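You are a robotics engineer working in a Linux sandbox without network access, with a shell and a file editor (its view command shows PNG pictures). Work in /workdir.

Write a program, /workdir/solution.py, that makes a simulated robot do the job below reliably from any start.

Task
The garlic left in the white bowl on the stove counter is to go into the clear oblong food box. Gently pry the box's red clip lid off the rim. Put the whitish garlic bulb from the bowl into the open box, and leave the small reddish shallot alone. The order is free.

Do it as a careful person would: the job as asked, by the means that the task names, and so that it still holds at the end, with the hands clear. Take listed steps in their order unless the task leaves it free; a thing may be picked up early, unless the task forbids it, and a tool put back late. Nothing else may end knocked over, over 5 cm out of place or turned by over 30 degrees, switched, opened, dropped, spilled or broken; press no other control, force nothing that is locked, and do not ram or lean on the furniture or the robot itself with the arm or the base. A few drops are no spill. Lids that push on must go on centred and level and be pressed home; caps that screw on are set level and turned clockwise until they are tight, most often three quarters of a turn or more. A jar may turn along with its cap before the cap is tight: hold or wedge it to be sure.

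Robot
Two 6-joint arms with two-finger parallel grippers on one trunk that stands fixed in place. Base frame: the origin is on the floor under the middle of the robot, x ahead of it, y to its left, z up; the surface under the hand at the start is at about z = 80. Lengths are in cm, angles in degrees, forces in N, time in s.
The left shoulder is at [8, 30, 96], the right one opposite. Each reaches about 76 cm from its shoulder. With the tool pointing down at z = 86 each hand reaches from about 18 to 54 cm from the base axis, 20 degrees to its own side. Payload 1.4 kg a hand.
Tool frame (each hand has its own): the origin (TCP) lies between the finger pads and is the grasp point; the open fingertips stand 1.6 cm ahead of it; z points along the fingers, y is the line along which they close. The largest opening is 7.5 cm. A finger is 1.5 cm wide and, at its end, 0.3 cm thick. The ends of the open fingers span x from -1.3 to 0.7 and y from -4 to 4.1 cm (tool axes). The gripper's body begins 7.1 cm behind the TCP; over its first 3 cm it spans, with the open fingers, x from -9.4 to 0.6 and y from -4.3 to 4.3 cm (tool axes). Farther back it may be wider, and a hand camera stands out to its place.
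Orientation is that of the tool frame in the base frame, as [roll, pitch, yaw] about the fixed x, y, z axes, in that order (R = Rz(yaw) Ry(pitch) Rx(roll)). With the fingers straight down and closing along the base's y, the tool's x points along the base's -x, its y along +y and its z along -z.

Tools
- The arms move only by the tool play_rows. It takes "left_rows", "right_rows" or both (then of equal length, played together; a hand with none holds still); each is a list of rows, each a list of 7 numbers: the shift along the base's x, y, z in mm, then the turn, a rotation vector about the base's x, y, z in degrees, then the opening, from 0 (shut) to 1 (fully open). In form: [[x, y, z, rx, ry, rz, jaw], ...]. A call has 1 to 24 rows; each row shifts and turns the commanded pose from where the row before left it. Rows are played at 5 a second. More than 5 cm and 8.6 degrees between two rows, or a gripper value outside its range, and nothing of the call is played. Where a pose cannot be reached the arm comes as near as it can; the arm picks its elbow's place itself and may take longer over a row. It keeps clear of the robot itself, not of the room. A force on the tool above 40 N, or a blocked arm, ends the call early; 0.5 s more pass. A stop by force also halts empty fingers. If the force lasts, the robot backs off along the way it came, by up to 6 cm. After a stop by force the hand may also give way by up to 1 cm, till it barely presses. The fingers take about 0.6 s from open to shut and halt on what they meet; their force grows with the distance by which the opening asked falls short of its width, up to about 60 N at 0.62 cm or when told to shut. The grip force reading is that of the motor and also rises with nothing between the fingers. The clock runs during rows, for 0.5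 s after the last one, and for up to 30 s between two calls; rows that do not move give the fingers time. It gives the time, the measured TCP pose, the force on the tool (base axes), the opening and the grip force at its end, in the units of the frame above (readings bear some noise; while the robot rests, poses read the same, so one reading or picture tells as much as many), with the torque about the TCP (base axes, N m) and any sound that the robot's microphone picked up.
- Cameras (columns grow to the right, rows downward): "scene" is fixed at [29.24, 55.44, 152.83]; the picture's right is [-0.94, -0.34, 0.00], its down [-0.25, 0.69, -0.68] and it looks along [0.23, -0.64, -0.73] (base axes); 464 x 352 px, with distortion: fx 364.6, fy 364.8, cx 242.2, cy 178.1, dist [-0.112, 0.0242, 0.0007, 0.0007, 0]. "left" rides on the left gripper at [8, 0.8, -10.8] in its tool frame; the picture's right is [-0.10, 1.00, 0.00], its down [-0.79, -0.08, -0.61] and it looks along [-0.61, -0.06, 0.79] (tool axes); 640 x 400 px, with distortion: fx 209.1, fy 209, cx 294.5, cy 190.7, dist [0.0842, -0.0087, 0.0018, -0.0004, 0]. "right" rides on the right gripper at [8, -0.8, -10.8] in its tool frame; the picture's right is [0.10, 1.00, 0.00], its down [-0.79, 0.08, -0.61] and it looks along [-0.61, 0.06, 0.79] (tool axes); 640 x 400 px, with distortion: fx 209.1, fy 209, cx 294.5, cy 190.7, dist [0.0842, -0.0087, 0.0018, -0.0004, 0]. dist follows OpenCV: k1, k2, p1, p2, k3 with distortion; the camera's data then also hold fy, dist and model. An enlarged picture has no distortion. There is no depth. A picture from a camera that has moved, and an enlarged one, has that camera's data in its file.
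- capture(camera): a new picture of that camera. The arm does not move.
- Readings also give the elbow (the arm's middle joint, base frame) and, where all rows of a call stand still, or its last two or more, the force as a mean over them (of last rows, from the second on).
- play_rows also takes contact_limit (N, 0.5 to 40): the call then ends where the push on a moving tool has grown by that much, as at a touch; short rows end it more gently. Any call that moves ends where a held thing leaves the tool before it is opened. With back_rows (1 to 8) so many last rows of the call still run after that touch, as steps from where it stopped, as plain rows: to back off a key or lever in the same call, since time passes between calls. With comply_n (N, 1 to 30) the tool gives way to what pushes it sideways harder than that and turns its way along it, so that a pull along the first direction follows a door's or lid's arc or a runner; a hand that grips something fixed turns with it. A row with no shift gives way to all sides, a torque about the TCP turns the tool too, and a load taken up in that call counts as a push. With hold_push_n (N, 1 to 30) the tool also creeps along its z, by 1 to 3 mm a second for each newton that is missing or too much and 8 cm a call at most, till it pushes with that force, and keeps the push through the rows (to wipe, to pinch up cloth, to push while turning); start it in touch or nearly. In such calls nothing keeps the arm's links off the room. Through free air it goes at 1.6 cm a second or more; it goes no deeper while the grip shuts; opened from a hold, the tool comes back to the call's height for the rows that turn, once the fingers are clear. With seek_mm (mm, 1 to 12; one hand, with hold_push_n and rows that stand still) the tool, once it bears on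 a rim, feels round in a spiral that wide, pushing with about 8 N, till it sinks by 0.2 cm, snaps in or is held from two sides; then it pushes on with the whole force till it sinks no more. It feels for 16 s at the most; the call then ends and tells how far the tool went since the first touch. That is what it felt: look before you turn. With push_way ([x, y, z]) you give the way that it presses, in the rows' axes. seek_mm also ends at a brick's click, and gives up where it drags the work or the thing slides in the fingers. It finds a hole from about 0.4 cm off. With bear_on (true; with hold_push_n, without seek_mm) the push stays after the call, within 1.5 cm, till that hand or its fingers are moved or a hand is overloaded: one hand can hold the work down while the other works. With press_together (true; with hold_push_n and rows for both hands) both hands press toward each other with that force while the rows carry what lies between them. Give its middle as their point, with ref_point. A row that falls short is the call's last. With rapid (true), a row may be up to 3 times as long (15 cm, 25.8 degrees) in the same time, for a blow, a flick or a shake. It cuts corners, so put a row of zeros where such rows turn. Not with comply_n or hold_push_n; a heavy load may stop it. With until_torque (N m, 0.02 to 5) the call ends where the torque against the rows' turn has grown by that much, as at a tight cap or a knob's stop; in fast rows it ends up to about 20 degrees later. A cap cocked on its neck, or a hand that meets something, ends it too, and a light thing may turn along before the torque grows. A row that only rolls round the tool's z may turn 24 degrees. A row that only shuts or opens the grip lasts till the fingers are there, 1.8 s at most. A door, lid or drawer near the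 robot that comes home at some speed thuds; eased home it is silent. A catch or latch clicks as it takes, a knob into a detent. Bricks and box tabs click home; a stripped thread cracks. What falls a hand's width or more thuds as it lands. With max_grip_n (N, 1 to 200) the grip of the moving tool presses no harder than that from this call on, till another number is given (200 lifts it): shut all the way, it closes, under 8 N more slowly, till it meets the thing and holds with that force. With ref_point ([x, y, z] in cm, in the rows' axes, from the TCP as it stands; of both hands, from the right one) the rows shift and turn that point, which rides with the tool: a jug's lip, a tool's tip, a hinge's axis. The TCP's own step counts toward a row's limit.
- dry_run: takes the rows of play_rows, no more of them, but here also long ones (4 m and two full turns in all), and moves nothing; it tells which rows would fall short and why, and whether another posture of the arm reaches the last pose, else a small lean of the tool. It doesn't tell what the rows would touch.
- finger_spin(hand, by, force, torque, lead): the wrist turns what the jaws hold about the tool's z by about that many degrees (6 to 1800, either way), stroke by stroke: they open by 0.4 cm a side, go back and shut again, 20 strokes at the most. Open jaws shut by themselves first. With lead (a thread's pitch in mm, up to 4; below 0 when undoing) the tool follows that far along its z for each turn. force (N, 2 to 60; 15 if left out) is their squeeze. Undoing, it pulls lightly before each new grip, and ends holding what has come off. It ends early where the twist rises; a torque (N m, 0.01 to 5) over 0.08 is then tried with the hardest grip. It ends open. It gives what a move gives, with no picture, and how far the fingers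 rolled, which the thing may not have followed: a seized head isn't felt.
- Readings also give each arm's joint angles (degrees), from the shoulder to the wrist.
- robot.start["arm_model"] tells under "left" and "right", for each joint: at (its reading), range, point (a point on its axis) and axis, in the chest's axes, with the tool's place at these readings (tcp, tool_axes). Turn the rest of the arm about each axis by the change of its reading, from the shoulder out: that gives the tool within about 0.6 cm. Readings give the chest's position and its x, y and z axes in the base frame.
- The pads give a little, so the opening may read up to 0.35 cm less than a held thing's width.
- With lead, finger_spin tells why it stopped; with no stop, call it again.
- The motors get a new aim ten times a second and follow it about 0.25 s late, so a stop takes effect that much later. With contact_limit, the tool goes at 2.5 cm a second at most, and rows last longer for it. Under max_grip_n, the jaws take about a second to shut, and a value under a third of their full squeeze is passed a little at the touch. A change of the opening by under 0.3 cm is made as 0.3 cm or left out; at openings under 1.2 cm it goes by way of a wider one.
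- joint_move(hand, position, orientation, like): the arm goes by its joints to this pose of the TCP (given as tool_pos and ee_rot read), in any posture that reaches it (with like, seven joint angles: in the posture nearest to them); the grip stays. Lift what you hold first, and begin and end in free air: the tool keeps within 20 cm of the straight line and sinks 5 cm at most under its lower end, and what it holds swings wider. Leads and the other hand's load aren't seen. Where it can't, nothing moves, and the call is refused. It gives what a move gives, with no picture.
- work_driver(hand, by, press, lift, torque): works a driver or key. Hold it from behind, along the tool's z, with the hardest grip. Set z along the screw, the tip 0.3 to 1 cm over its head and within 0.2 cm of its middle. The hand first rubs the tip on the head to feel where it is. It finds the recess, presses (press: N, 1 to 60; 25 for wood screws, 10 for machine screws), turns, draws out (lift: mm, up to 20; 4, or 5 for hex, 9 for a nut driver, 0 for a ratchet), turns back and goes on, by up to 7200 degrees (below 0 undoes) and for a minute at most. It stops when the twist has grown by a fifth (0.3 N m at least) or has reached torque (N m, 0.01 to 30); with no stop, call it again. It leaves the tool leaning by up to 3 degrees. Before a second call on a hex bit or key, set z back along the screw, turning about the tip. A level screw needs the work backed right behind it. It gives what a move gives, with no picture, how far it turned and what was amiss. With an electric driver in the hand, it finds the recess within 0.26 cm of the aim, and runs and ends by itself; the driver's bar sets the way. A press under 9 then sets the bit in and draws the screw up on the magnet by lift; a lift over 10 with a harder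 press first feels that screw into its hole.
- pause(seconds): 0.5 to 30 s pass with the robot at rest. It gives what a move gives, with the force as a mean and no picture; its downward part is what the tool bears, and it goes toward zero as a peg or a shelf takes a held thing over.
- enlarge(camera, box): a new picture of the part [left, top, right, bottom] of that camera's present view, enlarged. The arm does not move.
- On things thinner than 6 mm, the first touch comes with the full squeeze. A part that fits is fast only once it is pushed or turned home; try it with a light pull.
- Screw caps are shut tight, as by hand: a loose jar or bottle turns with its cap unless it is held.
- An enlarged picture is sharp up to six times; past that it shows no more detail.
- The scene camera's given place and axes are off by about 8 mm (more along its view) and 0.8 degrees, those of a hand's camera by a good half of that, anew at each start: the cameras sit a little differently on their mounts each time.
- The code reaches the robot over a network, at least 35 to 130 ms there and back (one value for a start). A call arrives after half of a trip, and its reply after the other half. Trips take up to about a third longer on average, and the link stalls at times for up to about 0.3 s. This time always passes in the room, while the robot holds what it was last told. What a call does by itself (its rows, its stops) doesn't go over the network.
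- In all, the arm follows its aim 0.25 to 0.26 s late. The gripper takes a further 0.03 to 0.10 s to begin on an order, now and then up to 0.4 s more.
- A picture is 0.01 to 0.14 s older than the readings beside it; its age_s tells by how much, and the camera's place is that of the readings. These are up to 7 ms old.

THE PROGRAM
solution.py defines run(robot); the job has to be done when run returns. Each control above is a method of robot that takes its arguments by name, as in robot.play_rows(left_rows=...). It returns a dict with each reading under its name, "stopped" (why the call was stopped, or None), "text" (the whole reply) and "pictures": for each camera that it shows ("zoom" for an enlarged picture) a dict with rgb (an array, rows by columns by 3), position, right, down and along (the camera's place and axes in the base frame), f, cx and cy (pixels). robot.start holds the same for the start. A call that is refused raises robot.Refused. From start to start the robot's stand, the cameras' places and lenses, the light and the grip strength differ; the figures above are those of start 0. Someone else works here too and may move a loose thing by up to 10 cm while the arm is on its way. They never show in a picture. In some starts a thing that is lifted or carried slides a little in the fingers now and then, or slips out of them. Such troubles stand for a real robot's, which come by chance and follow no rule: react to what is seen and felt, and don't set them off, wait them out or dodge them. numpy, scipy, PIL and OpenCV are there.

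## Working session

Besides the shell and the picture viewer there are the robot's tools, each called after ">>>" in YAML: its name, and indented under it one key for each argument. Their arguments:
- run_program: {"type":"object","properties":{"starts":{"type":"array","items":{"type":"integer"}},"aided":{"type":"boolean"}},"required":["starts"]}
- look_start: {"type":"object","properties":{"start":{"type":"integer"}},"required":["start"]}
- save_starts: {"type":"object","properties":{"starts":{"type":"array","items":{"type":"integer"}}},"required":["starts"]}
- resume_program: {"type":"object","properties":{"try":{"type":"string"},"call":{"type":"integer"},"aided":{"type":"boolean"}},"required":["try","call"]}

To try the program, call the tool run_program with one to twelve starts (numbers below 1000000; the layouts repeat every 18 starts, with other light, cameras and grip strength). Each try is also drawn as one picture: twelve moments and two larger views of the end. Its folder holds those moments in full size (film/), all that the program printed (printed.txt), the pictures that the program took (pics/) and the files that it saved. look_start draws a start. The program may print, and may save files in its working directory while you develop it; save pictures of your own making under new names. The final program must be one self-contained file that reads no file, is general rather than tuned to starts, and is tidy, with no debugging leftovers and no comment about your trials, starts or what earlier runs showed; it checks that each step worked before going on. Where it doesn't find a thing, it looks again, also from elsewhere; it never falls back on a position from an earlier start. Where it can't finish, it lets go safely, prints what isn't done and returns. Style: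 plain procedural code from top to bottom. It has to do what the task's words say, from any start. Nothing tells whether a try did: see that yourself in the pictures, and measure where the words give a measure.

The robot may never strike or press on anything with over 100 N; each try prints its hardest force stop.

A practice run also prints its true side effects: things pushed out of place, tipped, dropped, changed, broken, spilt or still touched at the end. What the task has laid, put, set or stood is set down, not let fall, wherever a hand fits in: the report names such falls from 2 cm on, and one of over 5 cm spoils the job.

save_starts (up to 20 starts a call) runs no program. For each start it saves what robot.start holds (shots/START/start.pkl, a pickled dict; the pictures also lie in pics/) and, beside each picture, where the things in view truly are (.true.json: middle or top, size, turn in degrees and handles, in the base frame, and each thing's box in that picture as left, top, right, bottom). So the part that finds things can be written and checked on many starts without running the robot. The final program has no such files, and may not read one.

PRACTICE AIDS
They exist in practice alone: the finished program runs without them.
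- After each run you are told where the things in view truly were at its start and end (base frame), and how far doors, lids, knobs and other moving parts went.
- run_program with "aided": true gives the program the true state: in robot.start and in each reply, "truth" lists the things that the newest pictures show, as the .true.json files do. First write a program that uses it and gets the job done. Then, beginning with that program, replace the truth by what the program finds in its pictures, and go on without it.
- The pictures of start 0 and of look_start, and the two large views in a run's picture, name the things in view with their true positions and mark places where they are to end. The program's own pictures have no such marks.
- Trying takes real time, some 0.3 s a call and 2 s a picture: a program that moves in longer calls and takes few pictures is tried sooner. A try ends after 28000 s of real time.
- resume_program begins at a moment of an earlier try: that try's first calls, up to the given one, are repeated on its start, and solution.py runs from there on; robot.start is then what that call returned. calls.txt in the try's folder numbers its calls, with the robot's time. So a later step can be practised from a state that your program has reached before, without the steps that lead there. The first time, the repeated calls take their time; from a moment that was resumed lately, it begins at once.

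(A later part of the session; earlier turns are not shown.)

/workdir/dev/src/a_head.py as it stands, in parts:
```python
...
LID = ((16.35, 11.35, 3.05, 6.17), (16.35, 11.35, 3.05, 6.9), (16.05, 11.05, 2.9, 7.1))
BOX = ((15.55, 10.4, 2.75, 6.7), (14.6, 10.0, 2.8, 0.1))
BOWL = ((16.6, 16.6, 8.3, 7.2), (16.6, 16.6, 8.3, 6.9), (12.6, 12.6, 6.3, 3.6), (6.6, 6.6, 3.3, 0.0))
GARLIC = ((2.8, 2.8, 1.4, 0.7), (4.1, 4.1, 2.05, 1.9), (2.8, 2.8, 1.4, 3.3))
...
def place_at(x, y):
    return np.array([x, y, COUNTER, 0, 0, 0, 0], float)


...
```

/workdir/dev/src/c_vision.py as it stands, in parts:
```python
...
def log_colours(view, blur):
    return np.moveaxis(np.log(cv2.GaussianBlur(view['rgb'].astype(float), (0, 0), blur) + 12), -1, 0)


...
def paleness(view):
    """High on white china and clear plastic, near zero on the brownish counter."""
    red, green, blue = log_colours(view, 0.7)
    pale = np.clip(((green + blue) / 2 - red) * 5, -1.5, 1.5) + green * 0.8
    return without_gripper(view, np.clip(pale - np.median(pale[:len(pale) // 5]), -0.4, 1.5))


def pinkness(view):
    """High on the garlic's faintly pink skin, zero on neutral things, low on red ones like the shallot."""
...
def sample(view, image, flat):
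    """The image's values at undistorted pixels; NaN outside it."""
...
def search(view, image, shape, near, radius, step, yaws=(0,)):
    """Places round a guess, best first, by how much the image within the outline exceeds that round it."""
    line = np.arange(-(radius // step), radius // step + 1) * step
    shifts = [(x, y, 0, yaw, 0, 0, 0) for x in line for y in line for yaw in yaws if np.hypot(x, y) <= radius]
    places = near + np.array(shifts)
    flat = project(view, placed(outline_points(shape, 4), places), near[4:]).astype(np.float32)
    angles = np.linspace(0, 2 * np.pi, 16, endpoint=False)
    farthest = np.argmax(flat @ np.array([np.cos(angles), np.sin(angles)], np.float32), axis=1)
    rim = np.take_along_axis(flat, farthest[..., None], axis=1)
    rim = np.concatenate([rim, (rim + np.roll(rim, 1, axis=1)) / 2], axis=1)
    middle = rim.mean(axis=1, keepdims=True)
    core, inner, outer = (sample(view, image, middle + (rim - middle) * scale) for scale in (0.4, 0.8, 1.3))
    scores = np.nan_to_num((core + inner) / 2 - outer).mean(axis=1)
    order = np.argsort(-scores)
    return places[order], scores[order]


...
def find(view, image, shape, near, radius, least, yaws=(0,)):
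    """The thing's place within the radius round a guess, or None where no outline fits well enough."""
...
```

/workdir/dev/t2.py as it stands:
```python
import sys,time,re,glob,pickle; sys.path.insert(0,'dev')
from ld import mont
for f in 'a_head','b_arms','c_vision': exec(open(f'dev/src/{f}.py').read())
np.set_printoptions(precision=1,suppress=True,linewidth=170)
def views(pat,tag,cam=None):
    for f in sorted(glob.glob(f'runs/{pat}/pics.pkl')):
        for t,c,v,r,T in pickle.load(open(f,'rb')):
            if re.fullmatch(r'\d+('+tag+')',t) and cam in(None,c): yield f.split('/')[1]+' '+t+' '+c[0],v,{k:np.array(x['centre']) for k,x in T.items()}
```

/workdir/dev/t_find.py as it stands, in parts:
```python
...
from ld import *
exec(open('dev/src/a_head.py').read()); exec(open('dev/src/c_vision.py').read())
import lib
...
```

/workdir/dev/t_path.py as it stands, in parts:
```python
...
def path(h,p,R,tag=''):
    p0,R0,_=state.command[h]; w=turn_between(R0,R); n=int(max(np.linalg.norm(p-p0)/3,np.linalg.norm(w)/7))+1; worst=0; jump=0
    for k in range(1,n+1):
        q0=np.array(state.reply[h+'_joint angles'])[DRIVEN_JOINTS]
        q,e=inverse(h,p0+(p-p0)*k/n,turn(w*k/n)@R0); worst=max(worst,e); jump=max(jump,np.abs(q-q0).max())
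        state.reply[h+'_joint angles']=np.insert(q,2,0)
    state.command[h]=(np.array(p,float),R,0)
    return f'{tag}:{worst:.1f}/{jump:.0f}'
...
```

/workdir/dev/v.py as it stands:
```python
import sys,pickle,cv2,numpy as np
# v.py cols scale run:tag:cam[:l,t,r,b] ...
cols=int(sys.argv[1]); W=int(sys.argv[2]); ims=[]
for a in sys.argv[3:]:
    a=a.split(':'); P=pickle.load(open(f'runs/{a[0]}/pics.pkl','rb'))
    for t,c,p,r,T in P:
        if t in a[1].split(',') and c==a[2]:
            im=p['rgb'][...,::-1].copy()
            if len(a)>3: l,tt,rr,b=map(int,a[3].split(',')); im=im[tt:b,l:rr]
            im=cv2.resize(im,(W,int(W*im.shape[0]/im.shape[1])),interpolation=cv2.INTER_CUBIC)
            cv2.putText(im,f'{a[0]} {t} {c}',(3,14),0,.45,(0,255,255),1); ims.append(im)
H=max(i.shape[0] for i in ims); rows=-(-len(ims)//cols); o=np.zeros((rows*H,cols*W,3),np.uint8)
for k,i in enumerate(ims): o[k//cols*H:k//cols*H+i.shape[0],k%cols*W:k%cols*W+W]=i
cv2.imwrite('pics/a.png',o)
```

View /workdir/pics/a.png

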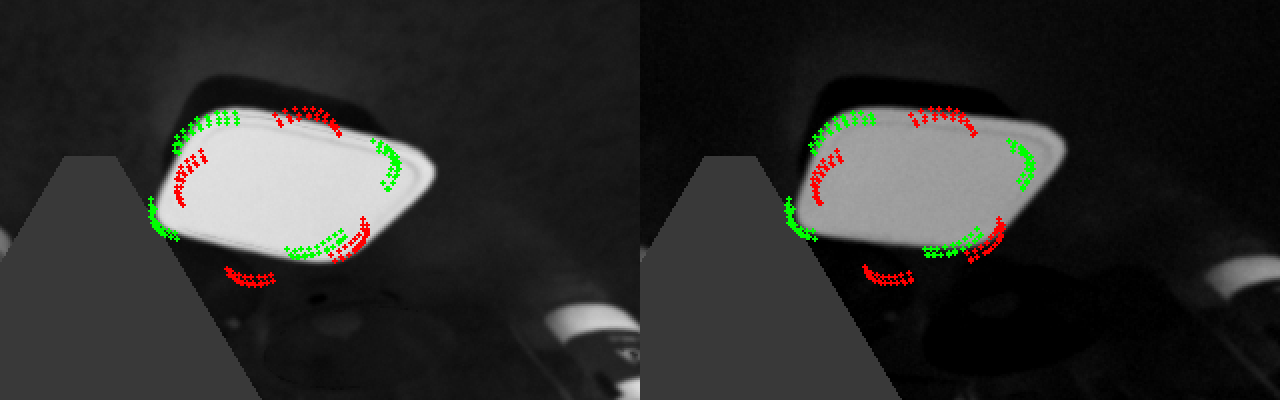

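```bash
cd /workdir; python - <<'E'
s=open('dev/src/c_vision.py').read()
a=s.index("    rim = np.take_along_axis"); b=s.index("    order = np.argsort(-scores)")
s=s[:a]+'''    corners = np.take_along_axis(flat, farthest[..., None], axis=1)
    sides = np.roll(corners, 1, axis=1) - corners
    rim = np.concatenate([corners + sides * part for part in (0.17, 0.5, 0.83)], axis=1)
    weights = np.tile(np.linalg.norm(sides, axis=2), 3)
    weights /= weights.sum(axis=1, keepdims=True)
    middle = (rim * weights[..., None]).sum(axis=1, keepdims=True)
    core, inner, outer = (sample(view, image, middle + (rim - middle) * scale) for scale in (0.4, 0.8, 1.3))
    contrast = (core + inner) / 2 - outer
    weights *= np.isfinite(contrast)
    weights /= np.maximum(weights.sum(axis=1, keepdims=True), 0.7)
    contrast = np.nan_to_num(contrast)
    mean = (contrast * weights).sum(axis=1)
    scores = mean - 0.5 * np.sqrt(((contrast - mean[:, None]) ** 2 * weights).sum(axis=1))
'''+s[b:]
open('dev/src/c_vision.py','w').write(s)
E
cat > dev/t3.py <<'E'
import sys; sys.path.insert(0,'dev')
import t2; from t2 import *
_fit=t2.fit; last=[]
def f2(*a):
    r=_fit(*a); last.append(round(float(r[1]),2)); return r
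t2.fit=f2
def test(pat,tag,cam,name,shape,feat,near,radius,least,yaws=(0,)):
    o=[]
    for n,v,T in views(pat,tag,cam):
        if name not in T: continue
        tr=T[name]; last.clear(); np.random.seed(len(o)); t0=time.time()
        g=place_at(*near) if near else place_at(*(tr[:2]+np.random.uniform(-7,7,2)))
        p=find(v,feat(v),shape,g,radius,least,yaws)
        bad=p is None or np.linalg.norm(p[:2]-tr[:2])>3.5
        o.append(f'{max(last)}/{len(last)}')
        if bad: print('   BAD',n,None if p is None else p-np.r_[tr[:2],80,0,0,0,0],last)
    print(tag,name,*o,'t%.1f'%(time.time()-t0))
if __name__=='__main__':
    pat=sys.argv[1]
    test(pat,'survey',None,'food box lid',LID,redness,(55,0),36,.75,range(-90,90,15))
    test(pat,'survey',None,'serving bowl',BOWL,paleness,(55,0),36,.8)
    test(pat,'sight_lid',None,'food box lid',LID,redness,None,14,.75,range(-30,31,15))
    test(pat,'sight_bowl',None,'serving bowl',BOWL,paleness,None,14,.75)
    test(pat,'inspect_box|sight_box',None,'food box',BOX,paleness,None,14,.7,range(-45,46,15))
E
python dev/t3.py '02[12]*'
cat > dev/t4.py <<'E'
import sys; sys.path.insert(0,'dev')
from t2 import *
pat=sys.argv[1]
for tag,name,shape,floor,rad in(('sight_bowl','serving bowl',BOWL,1.4,3.5),('inspect_box','food box',BOX,.4,6)):
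    pos=[];neg=[]
    for n,v,T in views(pat,tag):
        if shape==BOWL and v['pivot'][0]<T[name][0]-14: continue
        p=find(v,paleness(v),shape,place_at(*T[name][:2]),4,.6)
        if p is None: continue
        P,S=search(v,pinkness(v),GARLIC,p+[0,0,floor,0,0,0,0],rad,.3)
        d=T['garlic bulb'][:2]-T[name][:2]
        if np.linalg.norm(d)<6: pos.append(f'{S[0]:.2f}{P[0,:2]-p[:2]-d}')
        else: neg.append(f'{S[0]:.2f}')
    print(tag,'POS',*pos); print('NEG',*neg)
E
python dev/t4.py '02[12]*'
```

```text
survey food box lid 1.0/1 1.0/1 1.0/2 1.0/2 1.0/2 1.0/2 1.0/2 1.0/2 1.0/2 1.0/2 1.0/2 1.0/2 1.0/2 1.0/2 1.0/2 t0.6
   BAD 022_start5 2survey l None [0.24, 0.64, 0.67, 0.63, 0.27]
survey serving bowl 0.89/5 0.88/5 0.89/5 0.88/5 0.91/2 0.91/2 0.93/1 0.93/1 0.9/5 0.89/5 0.67/5 0.93/2 0.92/2 0.93/2 0.91/2 t0.2
sight_lid food box lid 1.0/1 1.0/1 1.0/1 1.0/1 1.0/1 1.0/2 1.0/1 1.0/2 1.0/2 1.0/1 1.0/1 1.0/1 1.0/1 1.0/1 t0.1
sight_bowl serving bowl 0.99/1 1.0/3 0.97/2 1.0/1 0.96/2 1.0/2 0.97/1 1.0/2 1.0/2 0.99/2 0.95/1 1.0/2 0.97/1 0.99/1 0.99/1 0.98/1 0.99/1 0.99/1 1.0/1 0.96/2 0.97/2 0.99/2 0.97/1 1.0/2 t0.1
   BAD 022_start0 10sight_box l None [0.23, 0.48, 0.51, 0.41, 0.29]
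inspect_box|sight_box food box 1.0/1 0.92/5 1.0/2 0.99/1 0.51/5 0.99/2 1.0/2 1.0/2 1.0/2 1.0/2 1.0/2 0.99/2 1.0/2 0.91/1 1.0/2 0.9/1 0.99/2 0.99/2 0.96/1 0.96/2 t0.2
sight_bowl POS 0.48[-0.3  0.3] 0.48[-0.3  0.3] 0.50[-0.3  0.3] 0.50[-0.3  0.3] 0.50[-0.3  0.3] 0.48[-0.6  0.6] 0.51[-0.3  0.3]
NEG 0.00 -0.00 -0.00 0.04 0.02
inspect_box POS 0.27[-0.3  0.1] 0.32[-0.5  0. ] 0.30[-0.4  0.1] 0.32[-0.4  0.1] 0.32[-0.2 -0.1] 0.32[-0.7  0.3]
NEG 0.15 0.08 0.06 0.05 0.06 0.05 0.08
```

```bash
cd /workdir; python dev/v.py 3 560 022_start0:10sight_box:left 022_start1:10sight_box:left 022_start8:10sight_box:left 021_start3:6inspect_box,11inspect_box:right 022_start8:11inspect_box:right; grep -h -A1 "look 10sight_box" runs/022*/log.txt | grep find;  grep -h "fit " runs/022*/log.txt | cut -c1-120
```

```text
  find food box [ 0.   0.2 -0.5 -0.6 -0.6 -1.8 -0. ] [1.0]
  find food box [ 0.9  0.  -0.3 -1.6 -3.1 -1.   0.1] [1.0]
  find food box [ 1.3 -0.6  0.2 -3.9 -1.  -0.7  0. ] [1.0]
  find food box [ 0.6 -1.2  0.7 -1.2  1.4  0.  -0.2] [0.51, 0.92]
  find food box [-1.2 -0.   0.6  2.9  3.1 -0.9 -0. ] [0.95]
  fit food box lid [ 0.6 -0.1 -0.7 -0.2  0.4 -1.1  0.2] d [ 0.2  0.4 -0.2] 1.0
  fit food box lid [-0.1 -0.3 -0.3 -1.6  0.3 -0.4 -0.1] d [ 0.2 -0.3 -0. ] 0.97
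  fit serving bowl [-0.   0.5 -0.6 -1.  -0.2 -2.9 -0.1] d [ 0.4  0.1 -0.4] 0.99
  fit food box lid [ 1.   0.3 -0.6  0.1 -1.  -3.2 -0.1] d [ 0.1  0.4 -0. ] 0.97
  fit food box lid [ 1.7 -1.  -0.7 -0.5 -1.  -0.3  0.1] d [ 0.1 -0.4  0. ] 1.0
  fit serving bowl [ 0.7 -0.  -0.7 -1.4 -2.9 -2.5  0.2] d [ 0.3 -0.  -0.1] 0.97
  fit food box lid [ 1.  -0.4 -0.3  0.4 -1.  -0.8  0.3] d [ 0.2  0.3 -0.2] 1.0
  fit food box lid [ 1.4 -0.8 -0.4 -1.5  1.2  0.7  0.2] d [ 0.  -0.5 -0. ] 0.97
  fit serving bowl [ 1.1 -0.3 -0.2  8.4 -1.  -1.2 -0.2] d [ 0.3  0.1 -0.2] 0.99
  fit food box lid [-0.8 -0.5 -0.1  0.3 -1.1 -2.4 -0.5] d [-0.1  0.1 -0.6] 0.99
  fit food box lid [-0.4  0.2  0.4 -2.8  0.1  1.7 -0.6] d [ 0.2 -0.2 -0.3] 1.0
  fit serving bowl [-0.4  0.1  1.   1.5 -0.4 -0.3 -0.3] d [ 0.3  0.1 -0.1] 0.94
  fit serving bowl [-0.5  0.2  1.   0.6 -0.3 -0.4 -0.2] d [ 0.2  0.2 -0.2] 0.89
  fit serving bowl [-0.5 -0.1  1.  -2.3 -0.4 -0.4 -0. ] d [ 0.2 -0.1 -0.3] 0.95
  fit serving bowl [-0.4  0.2  0.8 -7.  -0.1 -0.7  0.1] d [ 0.4  0.4 -0.1] 0.91
  fit food box lid [ 0.8  0.2  0.1 -0.5  0.7 -0.2 -0.1] d [ 0.1  0.3 -0. ] 0.98
  fit food box lid [ 0.3 -0.9  0.5 -1.4  0.5  2.3 -0.3] d [ 0.1 -0.3 -0. ] 0.98
  fit serving bowl [ 0.5 -0.8  0.4  0.8  0.2  1.4 -0.1] d [ 0.3  0.1 -0.1] 0.97
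  fit food box lid [-0.1  0.6 -0.3  0.6  1.6  3.4 -0. ] d [ 0.2  0.5 -0. ] 1.0
  fit food box lid [-1.4  0.5  0.7 -1.3  1.6 -0.8 -0.3] d [ 0.  -0.1 -0.1] 0.97
  fit serving bowl [-1.2  0.5  0.5  1.6  2.3 -0.1  0.4] d [ 0.2 -0.  -0.4] 0.9
```

View /workdir/pics/a.png

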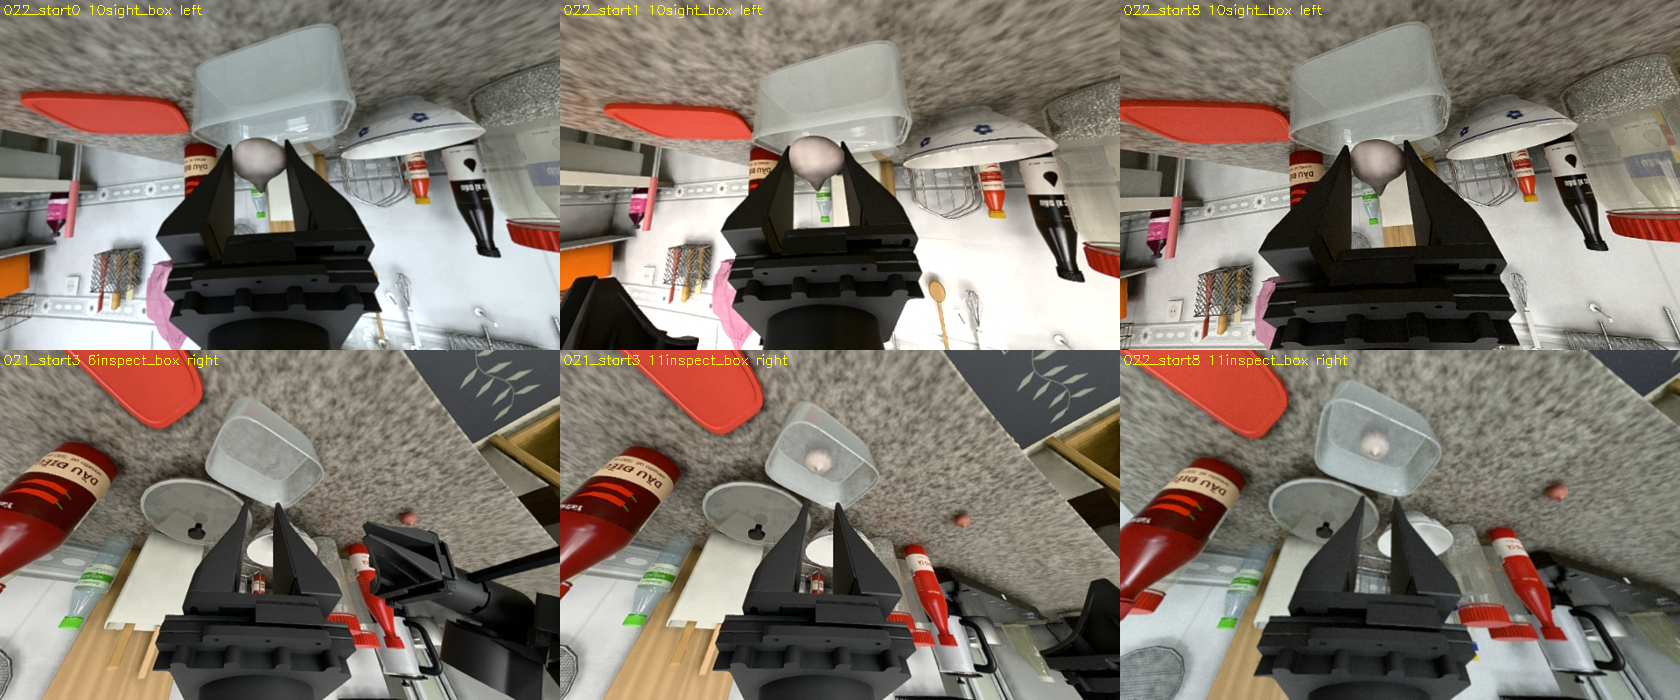

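```bash
cd /workdir; cat > /tmp/t.py <<'E'
import sys; sys.path.insert(0,'dev')
from t2 import *
def bright(v):
    g=log_colours(v,1.2)[1]; return np.clip(g-np.median(g[:len(g)//5]),-.3,.5)
for n,v,T in list(views('022_start5','sight_bowl|sight_box'))[1:7]+list(views('022_start[0478]','sight_bowl|inspect_box')):
    c=(T['food box']+T['serving bowl'])/2; g=T['garlic bulb']; o=[]
    pk=pinkness(v); b=bright(v)
    for im in (pk,np.minimum(pk,b*3),(np.minimum(pk,b*3)+b)/1.5):
        P,S=search(v,im,GARLIC,place_at(*c[:2]),24,.6); far=np.linalg.norm(P[:,:2]-g[:2],axis=1)>4.5
        o.append(f'| true {S[~far][0]:.2f} false {S[far][0]:.2f}{P[far][0,:2]-c[:2]}')
    print(n[4:],g[2],*o)
E
python /tmp/t.py
```

```text
start5 9sight_bowl l 83.5 | true 0.44 false 0.50[  7.8 -13.2] | true 0.44 false 0.21[ 10.2 -17.4] | true 0.34 false 0.24[-1.8 -9. ]
start5 11sight_box l 82.1 | true 0.92 false 0.35[10.2  9.6] | true 0.38 false 0.29[9.6 6.6] | true 0.26 false 0.30[9.6 6.6]
start5 12sight_bowl l 82.1 | true 1.22 false 0.32[ 12.6 -20.4] | true 1.03 false 0.21[6. 6.] | true 0.84 false 0.18[6.6 8.4]
start5 13sight_bowl l 82.1 | true 1.15 false 0.50[  7.8 -13.2] | true 0.96 false 0.22[ 0.  11.4] | true 0.83 false 0.20[ 0.  11.4]
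start5 14sight_bowl l 82.1 | true 1.18 false 0.27[ 13.2 -19.8] | true 1.03 false 0.20[  6.6 -11.4] | true 0.84 false 0.19[6.6 8.4]
start5 15sight_bowl l 82.1 | true 1.19 false 0.51[  8.4 -13.2] | true 0.93 false 0.22[ 10.2 -17.4] | true 0.81 false 0.20[-1.8 -9. ]
start0 6inspect_box r 83.5 | true 0.00 false 0.25[-0.6 23.4] | true 0.00 false 0.23[ 7.8 18.6] | true 0.00 false 0.27[ 7.8 18.6]
start0 7sight_bowl l 83.5 | true 0.30 false 0.34[  7.8 -16.8] | true 0.24 false 0.18[  7.8 -20.4] | true 0.11 false 0.23[  8.4 -20.4]
start0 8sight_bowl l 83.5 | true 0.43 false 0.52[  5.4 -10.8] | true 0.38 false 0.24[ 16.2 -13.8] | true 0.27 false 0.26[ 10.8 -20.4]
start0 11inspect_box r 82.5 | true 0.28 false 0.33[-1.2 23.4] | true 0.32 false 0.18[16.2 -7.8] | true 0.35 false 0.21[ 6.6 18. ]
start4 6inspect_box r 83.5 | true 0.00 false 0.20[ 3.  10.2] | true 0.05 false 0.23[ 3.  10.2] | true 0.05 false 0.23[ 3.6 11.4]
start4 7sight_bowl l 83.5 | true 0.29 false 0.38[ 10.8 -18. ] | true 0.26 false 0.23[12.6  6.6] | true 0.15 false 0.25[ 10.8 -21. ]
start4 8sight_bowl l 83.5 | true 0.48 false 0.47[  8.4 -11.4] | true 0.42 false 0.37[ -3.6 -21.6] | true 0.33 false 0.27[ -3.6 -21.6]
start4 11inspect_box r 82.5 | true 0.27 false 0.31[-3.6 23.4] | true 0.36 false 0.27[3.  7.2] | true 0.38 false 0.29[3.  7.2]
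start7 6inspect_box r 83.5 | true 0.03 false 0.22[ 18.  -11.4] | true 0.02 false 0.26[ -2.4 -19.2] | true 0.02 false 0.27[ 8.4 18.6]
start7 7sight_bowl l 83.5 | true 0.17 false 0.33[14.4  6. ] | true 0.15 false 0.27[15.   5.4] | true 0.18 false 0.17[15.  10.8]
start7 8sight_bowl l 83.5 | true 0.40 false 0.87[ -3.  -23.4] | true 0.41 false 0.79[ -3.  -23.4] | true 0.34 false 0.57[ -3.  -23.4]
start7 11inspect_box r 82.5 | true 0.25 false 0.39[ 18.  -10.8] | true 0.36 false 0.28[ -2.4 -19.2] | true 0.38 false 0.26[ -2.4 -19.2]
start8 6inspect_box r 83.5 | true 0.05 false 0.21[ 4.2 12.6] | true 0.11 false 0.25[ 5.4 15. ] | true 0.11 false 0.26[ 5.4 15. ]
start8 7sight_bowl l 83.5 | true 0.25 false 0.36[ -7.2 -22.8] | true 0.20 false 0.20[ -6.6 -22.8] | true 0.19 false 0.21[7.2 3. ]
start8 8sight_bowl l 83.5 | true 0.47 false 0.57[  8.4 -13.2] | true 0.44 false 0.23[ 10.8 -17.4] | true 0.35 false 0.23[ 4.2 10.2]
start8 11inspect_box r 82.5 | true 0.30 false 0.21[ 4.2 12.6] | true 0.35 false 0.33[ 4.8 14.4] | true 0.37 false 0.32[ 4.8 14.4]
```

```bash
cd /workdir; for s in 7 8 5; do grep -E "pry_lid|pinch_lid" runs/022_start$s/log.txt | sed 's/ G\[.*\] *$//; s/pry_lid//' | cut -c1-175 | head -12; echo; done
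```

```text
9.1 pinch_lid r[ 42.2 -23.9  94.7] o3.8 F[-0.4  0.7  0.8]  B[ 46.5 -11.   83.4]y-90.0t0 L[ 46.5 -11.   86.6]y-90.0t0
15.2 pinch_lid r[ 46.1 -19.9  86.8] o0.88 F[-0.6 -1.6  1.5]  B[ 46.6 -10.6  83.4]y-91.0t0 L[ 46.7 -10.6  86.7]y-91.0t0
20.6  l[46.3 -1.5 86.2] o0.0 F[ 0.6  4.6 -1.3] r[ 46.1 -19.9  86.8] o0.86 F[-0.3 -6.   2.1]  B[ 46.8 -10.7  83.4]y-91.0t0 L[ 46.8 -10.6  86.7]y-91.0t0
22.2  l[46.2 -1.6 88.9] o0.0 F[ 1.3  8.2 -1.4] r[ 45.9 -19.9  86.8] o0.94 F[ 0.8 -5.2  1.5]  B[ 46.7 -10.3  84.8]y-92.0t10 L[ 46.7 -10.8  88. ]y-92.0t10
23.2  l[46.2 -1.8 89.1] o0.0 F[-1.1 14.7  0.4] r[ 45.9 -19.8  86.7] o0.92 F[-2.2 -9.9  1.3]  B[ 46.7 -10.4  84.6]y-92.0t9 L[ 46.7 -10.8  87.9]y-92.0t9
24.7  l[46.1 -1.9 89.2] o0.36 F[-0.2 14.1  0.5] r[ 45.8 -19.8  86.6] o0.96 F[ -0.2 -10.8  -1.3]  B[ 46.6 -10.3  84.8]y-92.0t11 L[ 46.6 -10.9  88. ]y-92.0t11
25.8  l[46.1 -1.9 89.2] o0.66 F[ 1.5 14.5 -1.3] r[ 45.7 -19.8  86.6] o0.98 F[ -3.1 -10.5   2.1]  B[ 46.6 -10.3  84.8]y-92.0t11 L[ 46.6 -10.9  88. ]y-92.0t11
26.8  l[46.1 -1.9 89.2] o0.88 F[-2.  18.2  3.1] r[ 45.8 -19.8  86.6] o0.98 F[ -1.1 -12.9   0. ]  B[ 46.6 -10.3  84.9]y-92.0t12 L[ 46.6 -11.   88.1]y-92.0t12
27.8  l[46.1 -1.9 89.2] o1.24 F[ 3.6 16.1 -2.5] r[ 45.8 -19.8  86.7] o0.98 F[ -0.9 -14.2  -0.1]  B[ 46.7 -10.4  85. ]y-92.0t12 L[ 46.6 -11.   88.2]y-92.0t12
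28.8  l[46.1 -1.9 89.2] o1.58 F[ 1.4 16.9 -1.7] r[ 45.8 -19.8  86.5] o1.0 F[ -0.7 -13.1  -0.7]  B[ 46.6 -10.3  85. ]y-92.0t13 L[ 46.6 -11.   88.2]y-92.0t13
29.8  l[46.1 -1.9 89.2] o1.96 F[ 1.6 17.6 -0.7] r[ 45.8 -19.7  86.6] o1.0 F[ -0.4 -13.9  -0.4] pop B[ 46.7 -10.4  84.9]y-92.0t12 L[ 46.6 -11.   88.4]y-92.0t13
31.0  l[46.4 -1.7 89.1] o2.76 F[ 1.6  8.6 -1.2] r[ 45.9 -19.9  86.8] o1.0 F[-1.7 -6.5  1.1]  B[ 46.7 -10.5  84.8]y-92.0t10 L[ 46.7 -11.   88.6]y-93.0t14

8.9 pinch_lid r[ 46.4 -23.8  95.6] o3.81 F[-0.3  0.4  1.8]  B[ 51.5 -11.   83.4]y-90.0t0 L[ 51.5 -11.   86.6]y-90.0t0
15.2 pinch_lid r[ 50.3 -19.7  86.5] o0.89 F[-0.6  1.2  0.5]  B[ 51.6 -10.9  83.4]y-90.0t0 L[ 51.6 -10.9  86.7]y-90.0t0
20.2  l[49.5 -1.2 86.4] o0.0 F[-0.3  4.2  0.9] r[ 50.2 -19.4  86.5] o0.89 F[ 0.7 -5.3  1.8]  B[ 51.5 -10.8  83.4]y-90.0t0 L[ 51.5 -10.7  86.7]y-90.0t0
21.8  l[49.3 -1.3 88.9] o0.0 F[-2.5  8.4  0.6] r[ 50.2 -19.4  86.8] o0.93 F[ 1.5 -7.   0.1]  B[ 51.4 -10.4  85. ]y-90.0t8 L[ 51.5 -10.9  88.2]y-90.0t8
23.3  l[49.  -1.5 89.3] o0.0 F[-0.4 11.9 -1. ] r[ 50.1 -19.2  86.5] o0.96 F[  0.8 -12.1   0.1]  B[ 51.3 -10.3  85. ]y-89.0t11 L[ 51.4 -10.9  88.2]y-89.0t11
24.4  l[49.  -1.5 89.3] o0.41 F[-1.7 12.6 -2.5] r[ 50.1 -19.2  86.5] o1.0 F[-0.7 -9.7  0.4] pop B[ 51.3 -10.3  85. ]y-89.0t12 L[ 51.4 -10.9  88.3]y-90.0t12
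25.6  l[49.1 -1.4 89.3] o1.07 F[-2.7  8.3  0. ] r[ 50.2 -19.4  86.4] o1.0 F[-1.4 -4.   1. ]  B[ 51.3 -10.4  84.7]y-89.0t11 L[ 51.4 -11.   88.3]y-90.0t12
27.2  l[49.2 -1.1 86.7] o1.11 F[ 2.2  3.4 -3.2] r[ 50.2 -19.5  86.4] o0.93 F[ 1.4 -2.4 -0.6]  B[ 51.5 -10.8  83.4]y-88.0t0 L[ 51.5 -10.8  87.4]y-90.0t6
28.7  l[49.5 -0.9 86.6] o1.11 F[ 0.1  0.9 -1.1] r[ 50.3 -19.7  86.5] o0.89 F[0.4 0.6 1.1]  B[ 51.5 -10.8  83.4]y-88.0t0 L[ 51.6 -10.8  87.1]y-90.0t3

12.4 pinch_lid r[ 45.9 -24.3  95.3] o3.81 F[-1.2  0.4  1.9]  B[ 51.5 -11.   83.4]y-90.0t0 L[ 51.5 -11.   86.6]y-90.0t0
18.4 pinch_lid r[ 49.8 -20.3  86.5] o0.84 F[-0.1  0.2 -0.7]  B[ 51.5 -10.2  83.4]y-91.0t0 L[ 51.5 -10.2  86.6]y-91.0t0
23.8  l[50.4 -0.7 86. ] o0.0 F[ 0.7  3.4 -0.4] r[ 49.8 -20.1  86.5] o0.84 F[-3.9 -3.9  1.7]  B[ 51.5 -10.1  83.4]y-91.0t0 L[ 51.5 -10.1  86.6]y-91.0t0
25.4  l[50.4 -1.  89. ] o0.0 F[-1.2  7.3  0.4] r[ 49.8 -20.1  86.4] o0.93 F[-1.1 -6.4  0.8]  B[51.6 -9.6 85. ]y-91.0t12 L[ 51.6 -10.3  88.2]y-91.0t12
26.9  l[50.1 -1.1 89.3] o0.0 F[-2.7 13.6  1.6] r[ 49.6 -19.9  86.5] o0.96 F[  0.1 -11.6  -0.1]  B[51.5 -9.6 85.2]y-91.0t13 L[ 51.5 -10.3  88.4]y-91.0t13
27.8  l[50.1 -1.2 89.4] o0.4 F[-1.7 13.6  0.3] r[ 49.6 -19.9  86.4] o0.96 F[ -3.  -11.9   1.6] pop B[51.5 -9.6 85. ]y-91.0t14 L[ 51.5 -10.4  88.4]y-91.0t13
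29.0  l[50.2 -1.  89.4] o1.08 F[-2.4  8.5  0.7] r[ 49.8 -20.1  86.2] o0.96 F[ 0.6 -6.9  1. ]  B[51.5 -9.7 84.8]y-90.0t13 L[ 51.6 -10.4  88.4]y-91.0t15
31.1  l[50.2 -0.7 86.5] o1.12 F[ 0.1  4.1 -0.1] r[ 49.8 -20.2  86.5] o0.87 F[ 0.5 -5.2  0.3]  B[ 51.5 -10.2  83.4]y-90.0t0 L[ 51.6 -10.1  87.2]y-91.0t4
32.1  l[50.3 -0.5 86.3] o1.08 F[-2.7  0.7 -0.3] r[ 49.9 -20.3  86.6] o0.87 F[-0.8  0.5  1.6]  B[ 51.6 -10.1  83.4]y-90.0t0 L[ 51.6 -10.1  87.2]y-91.0t4
```

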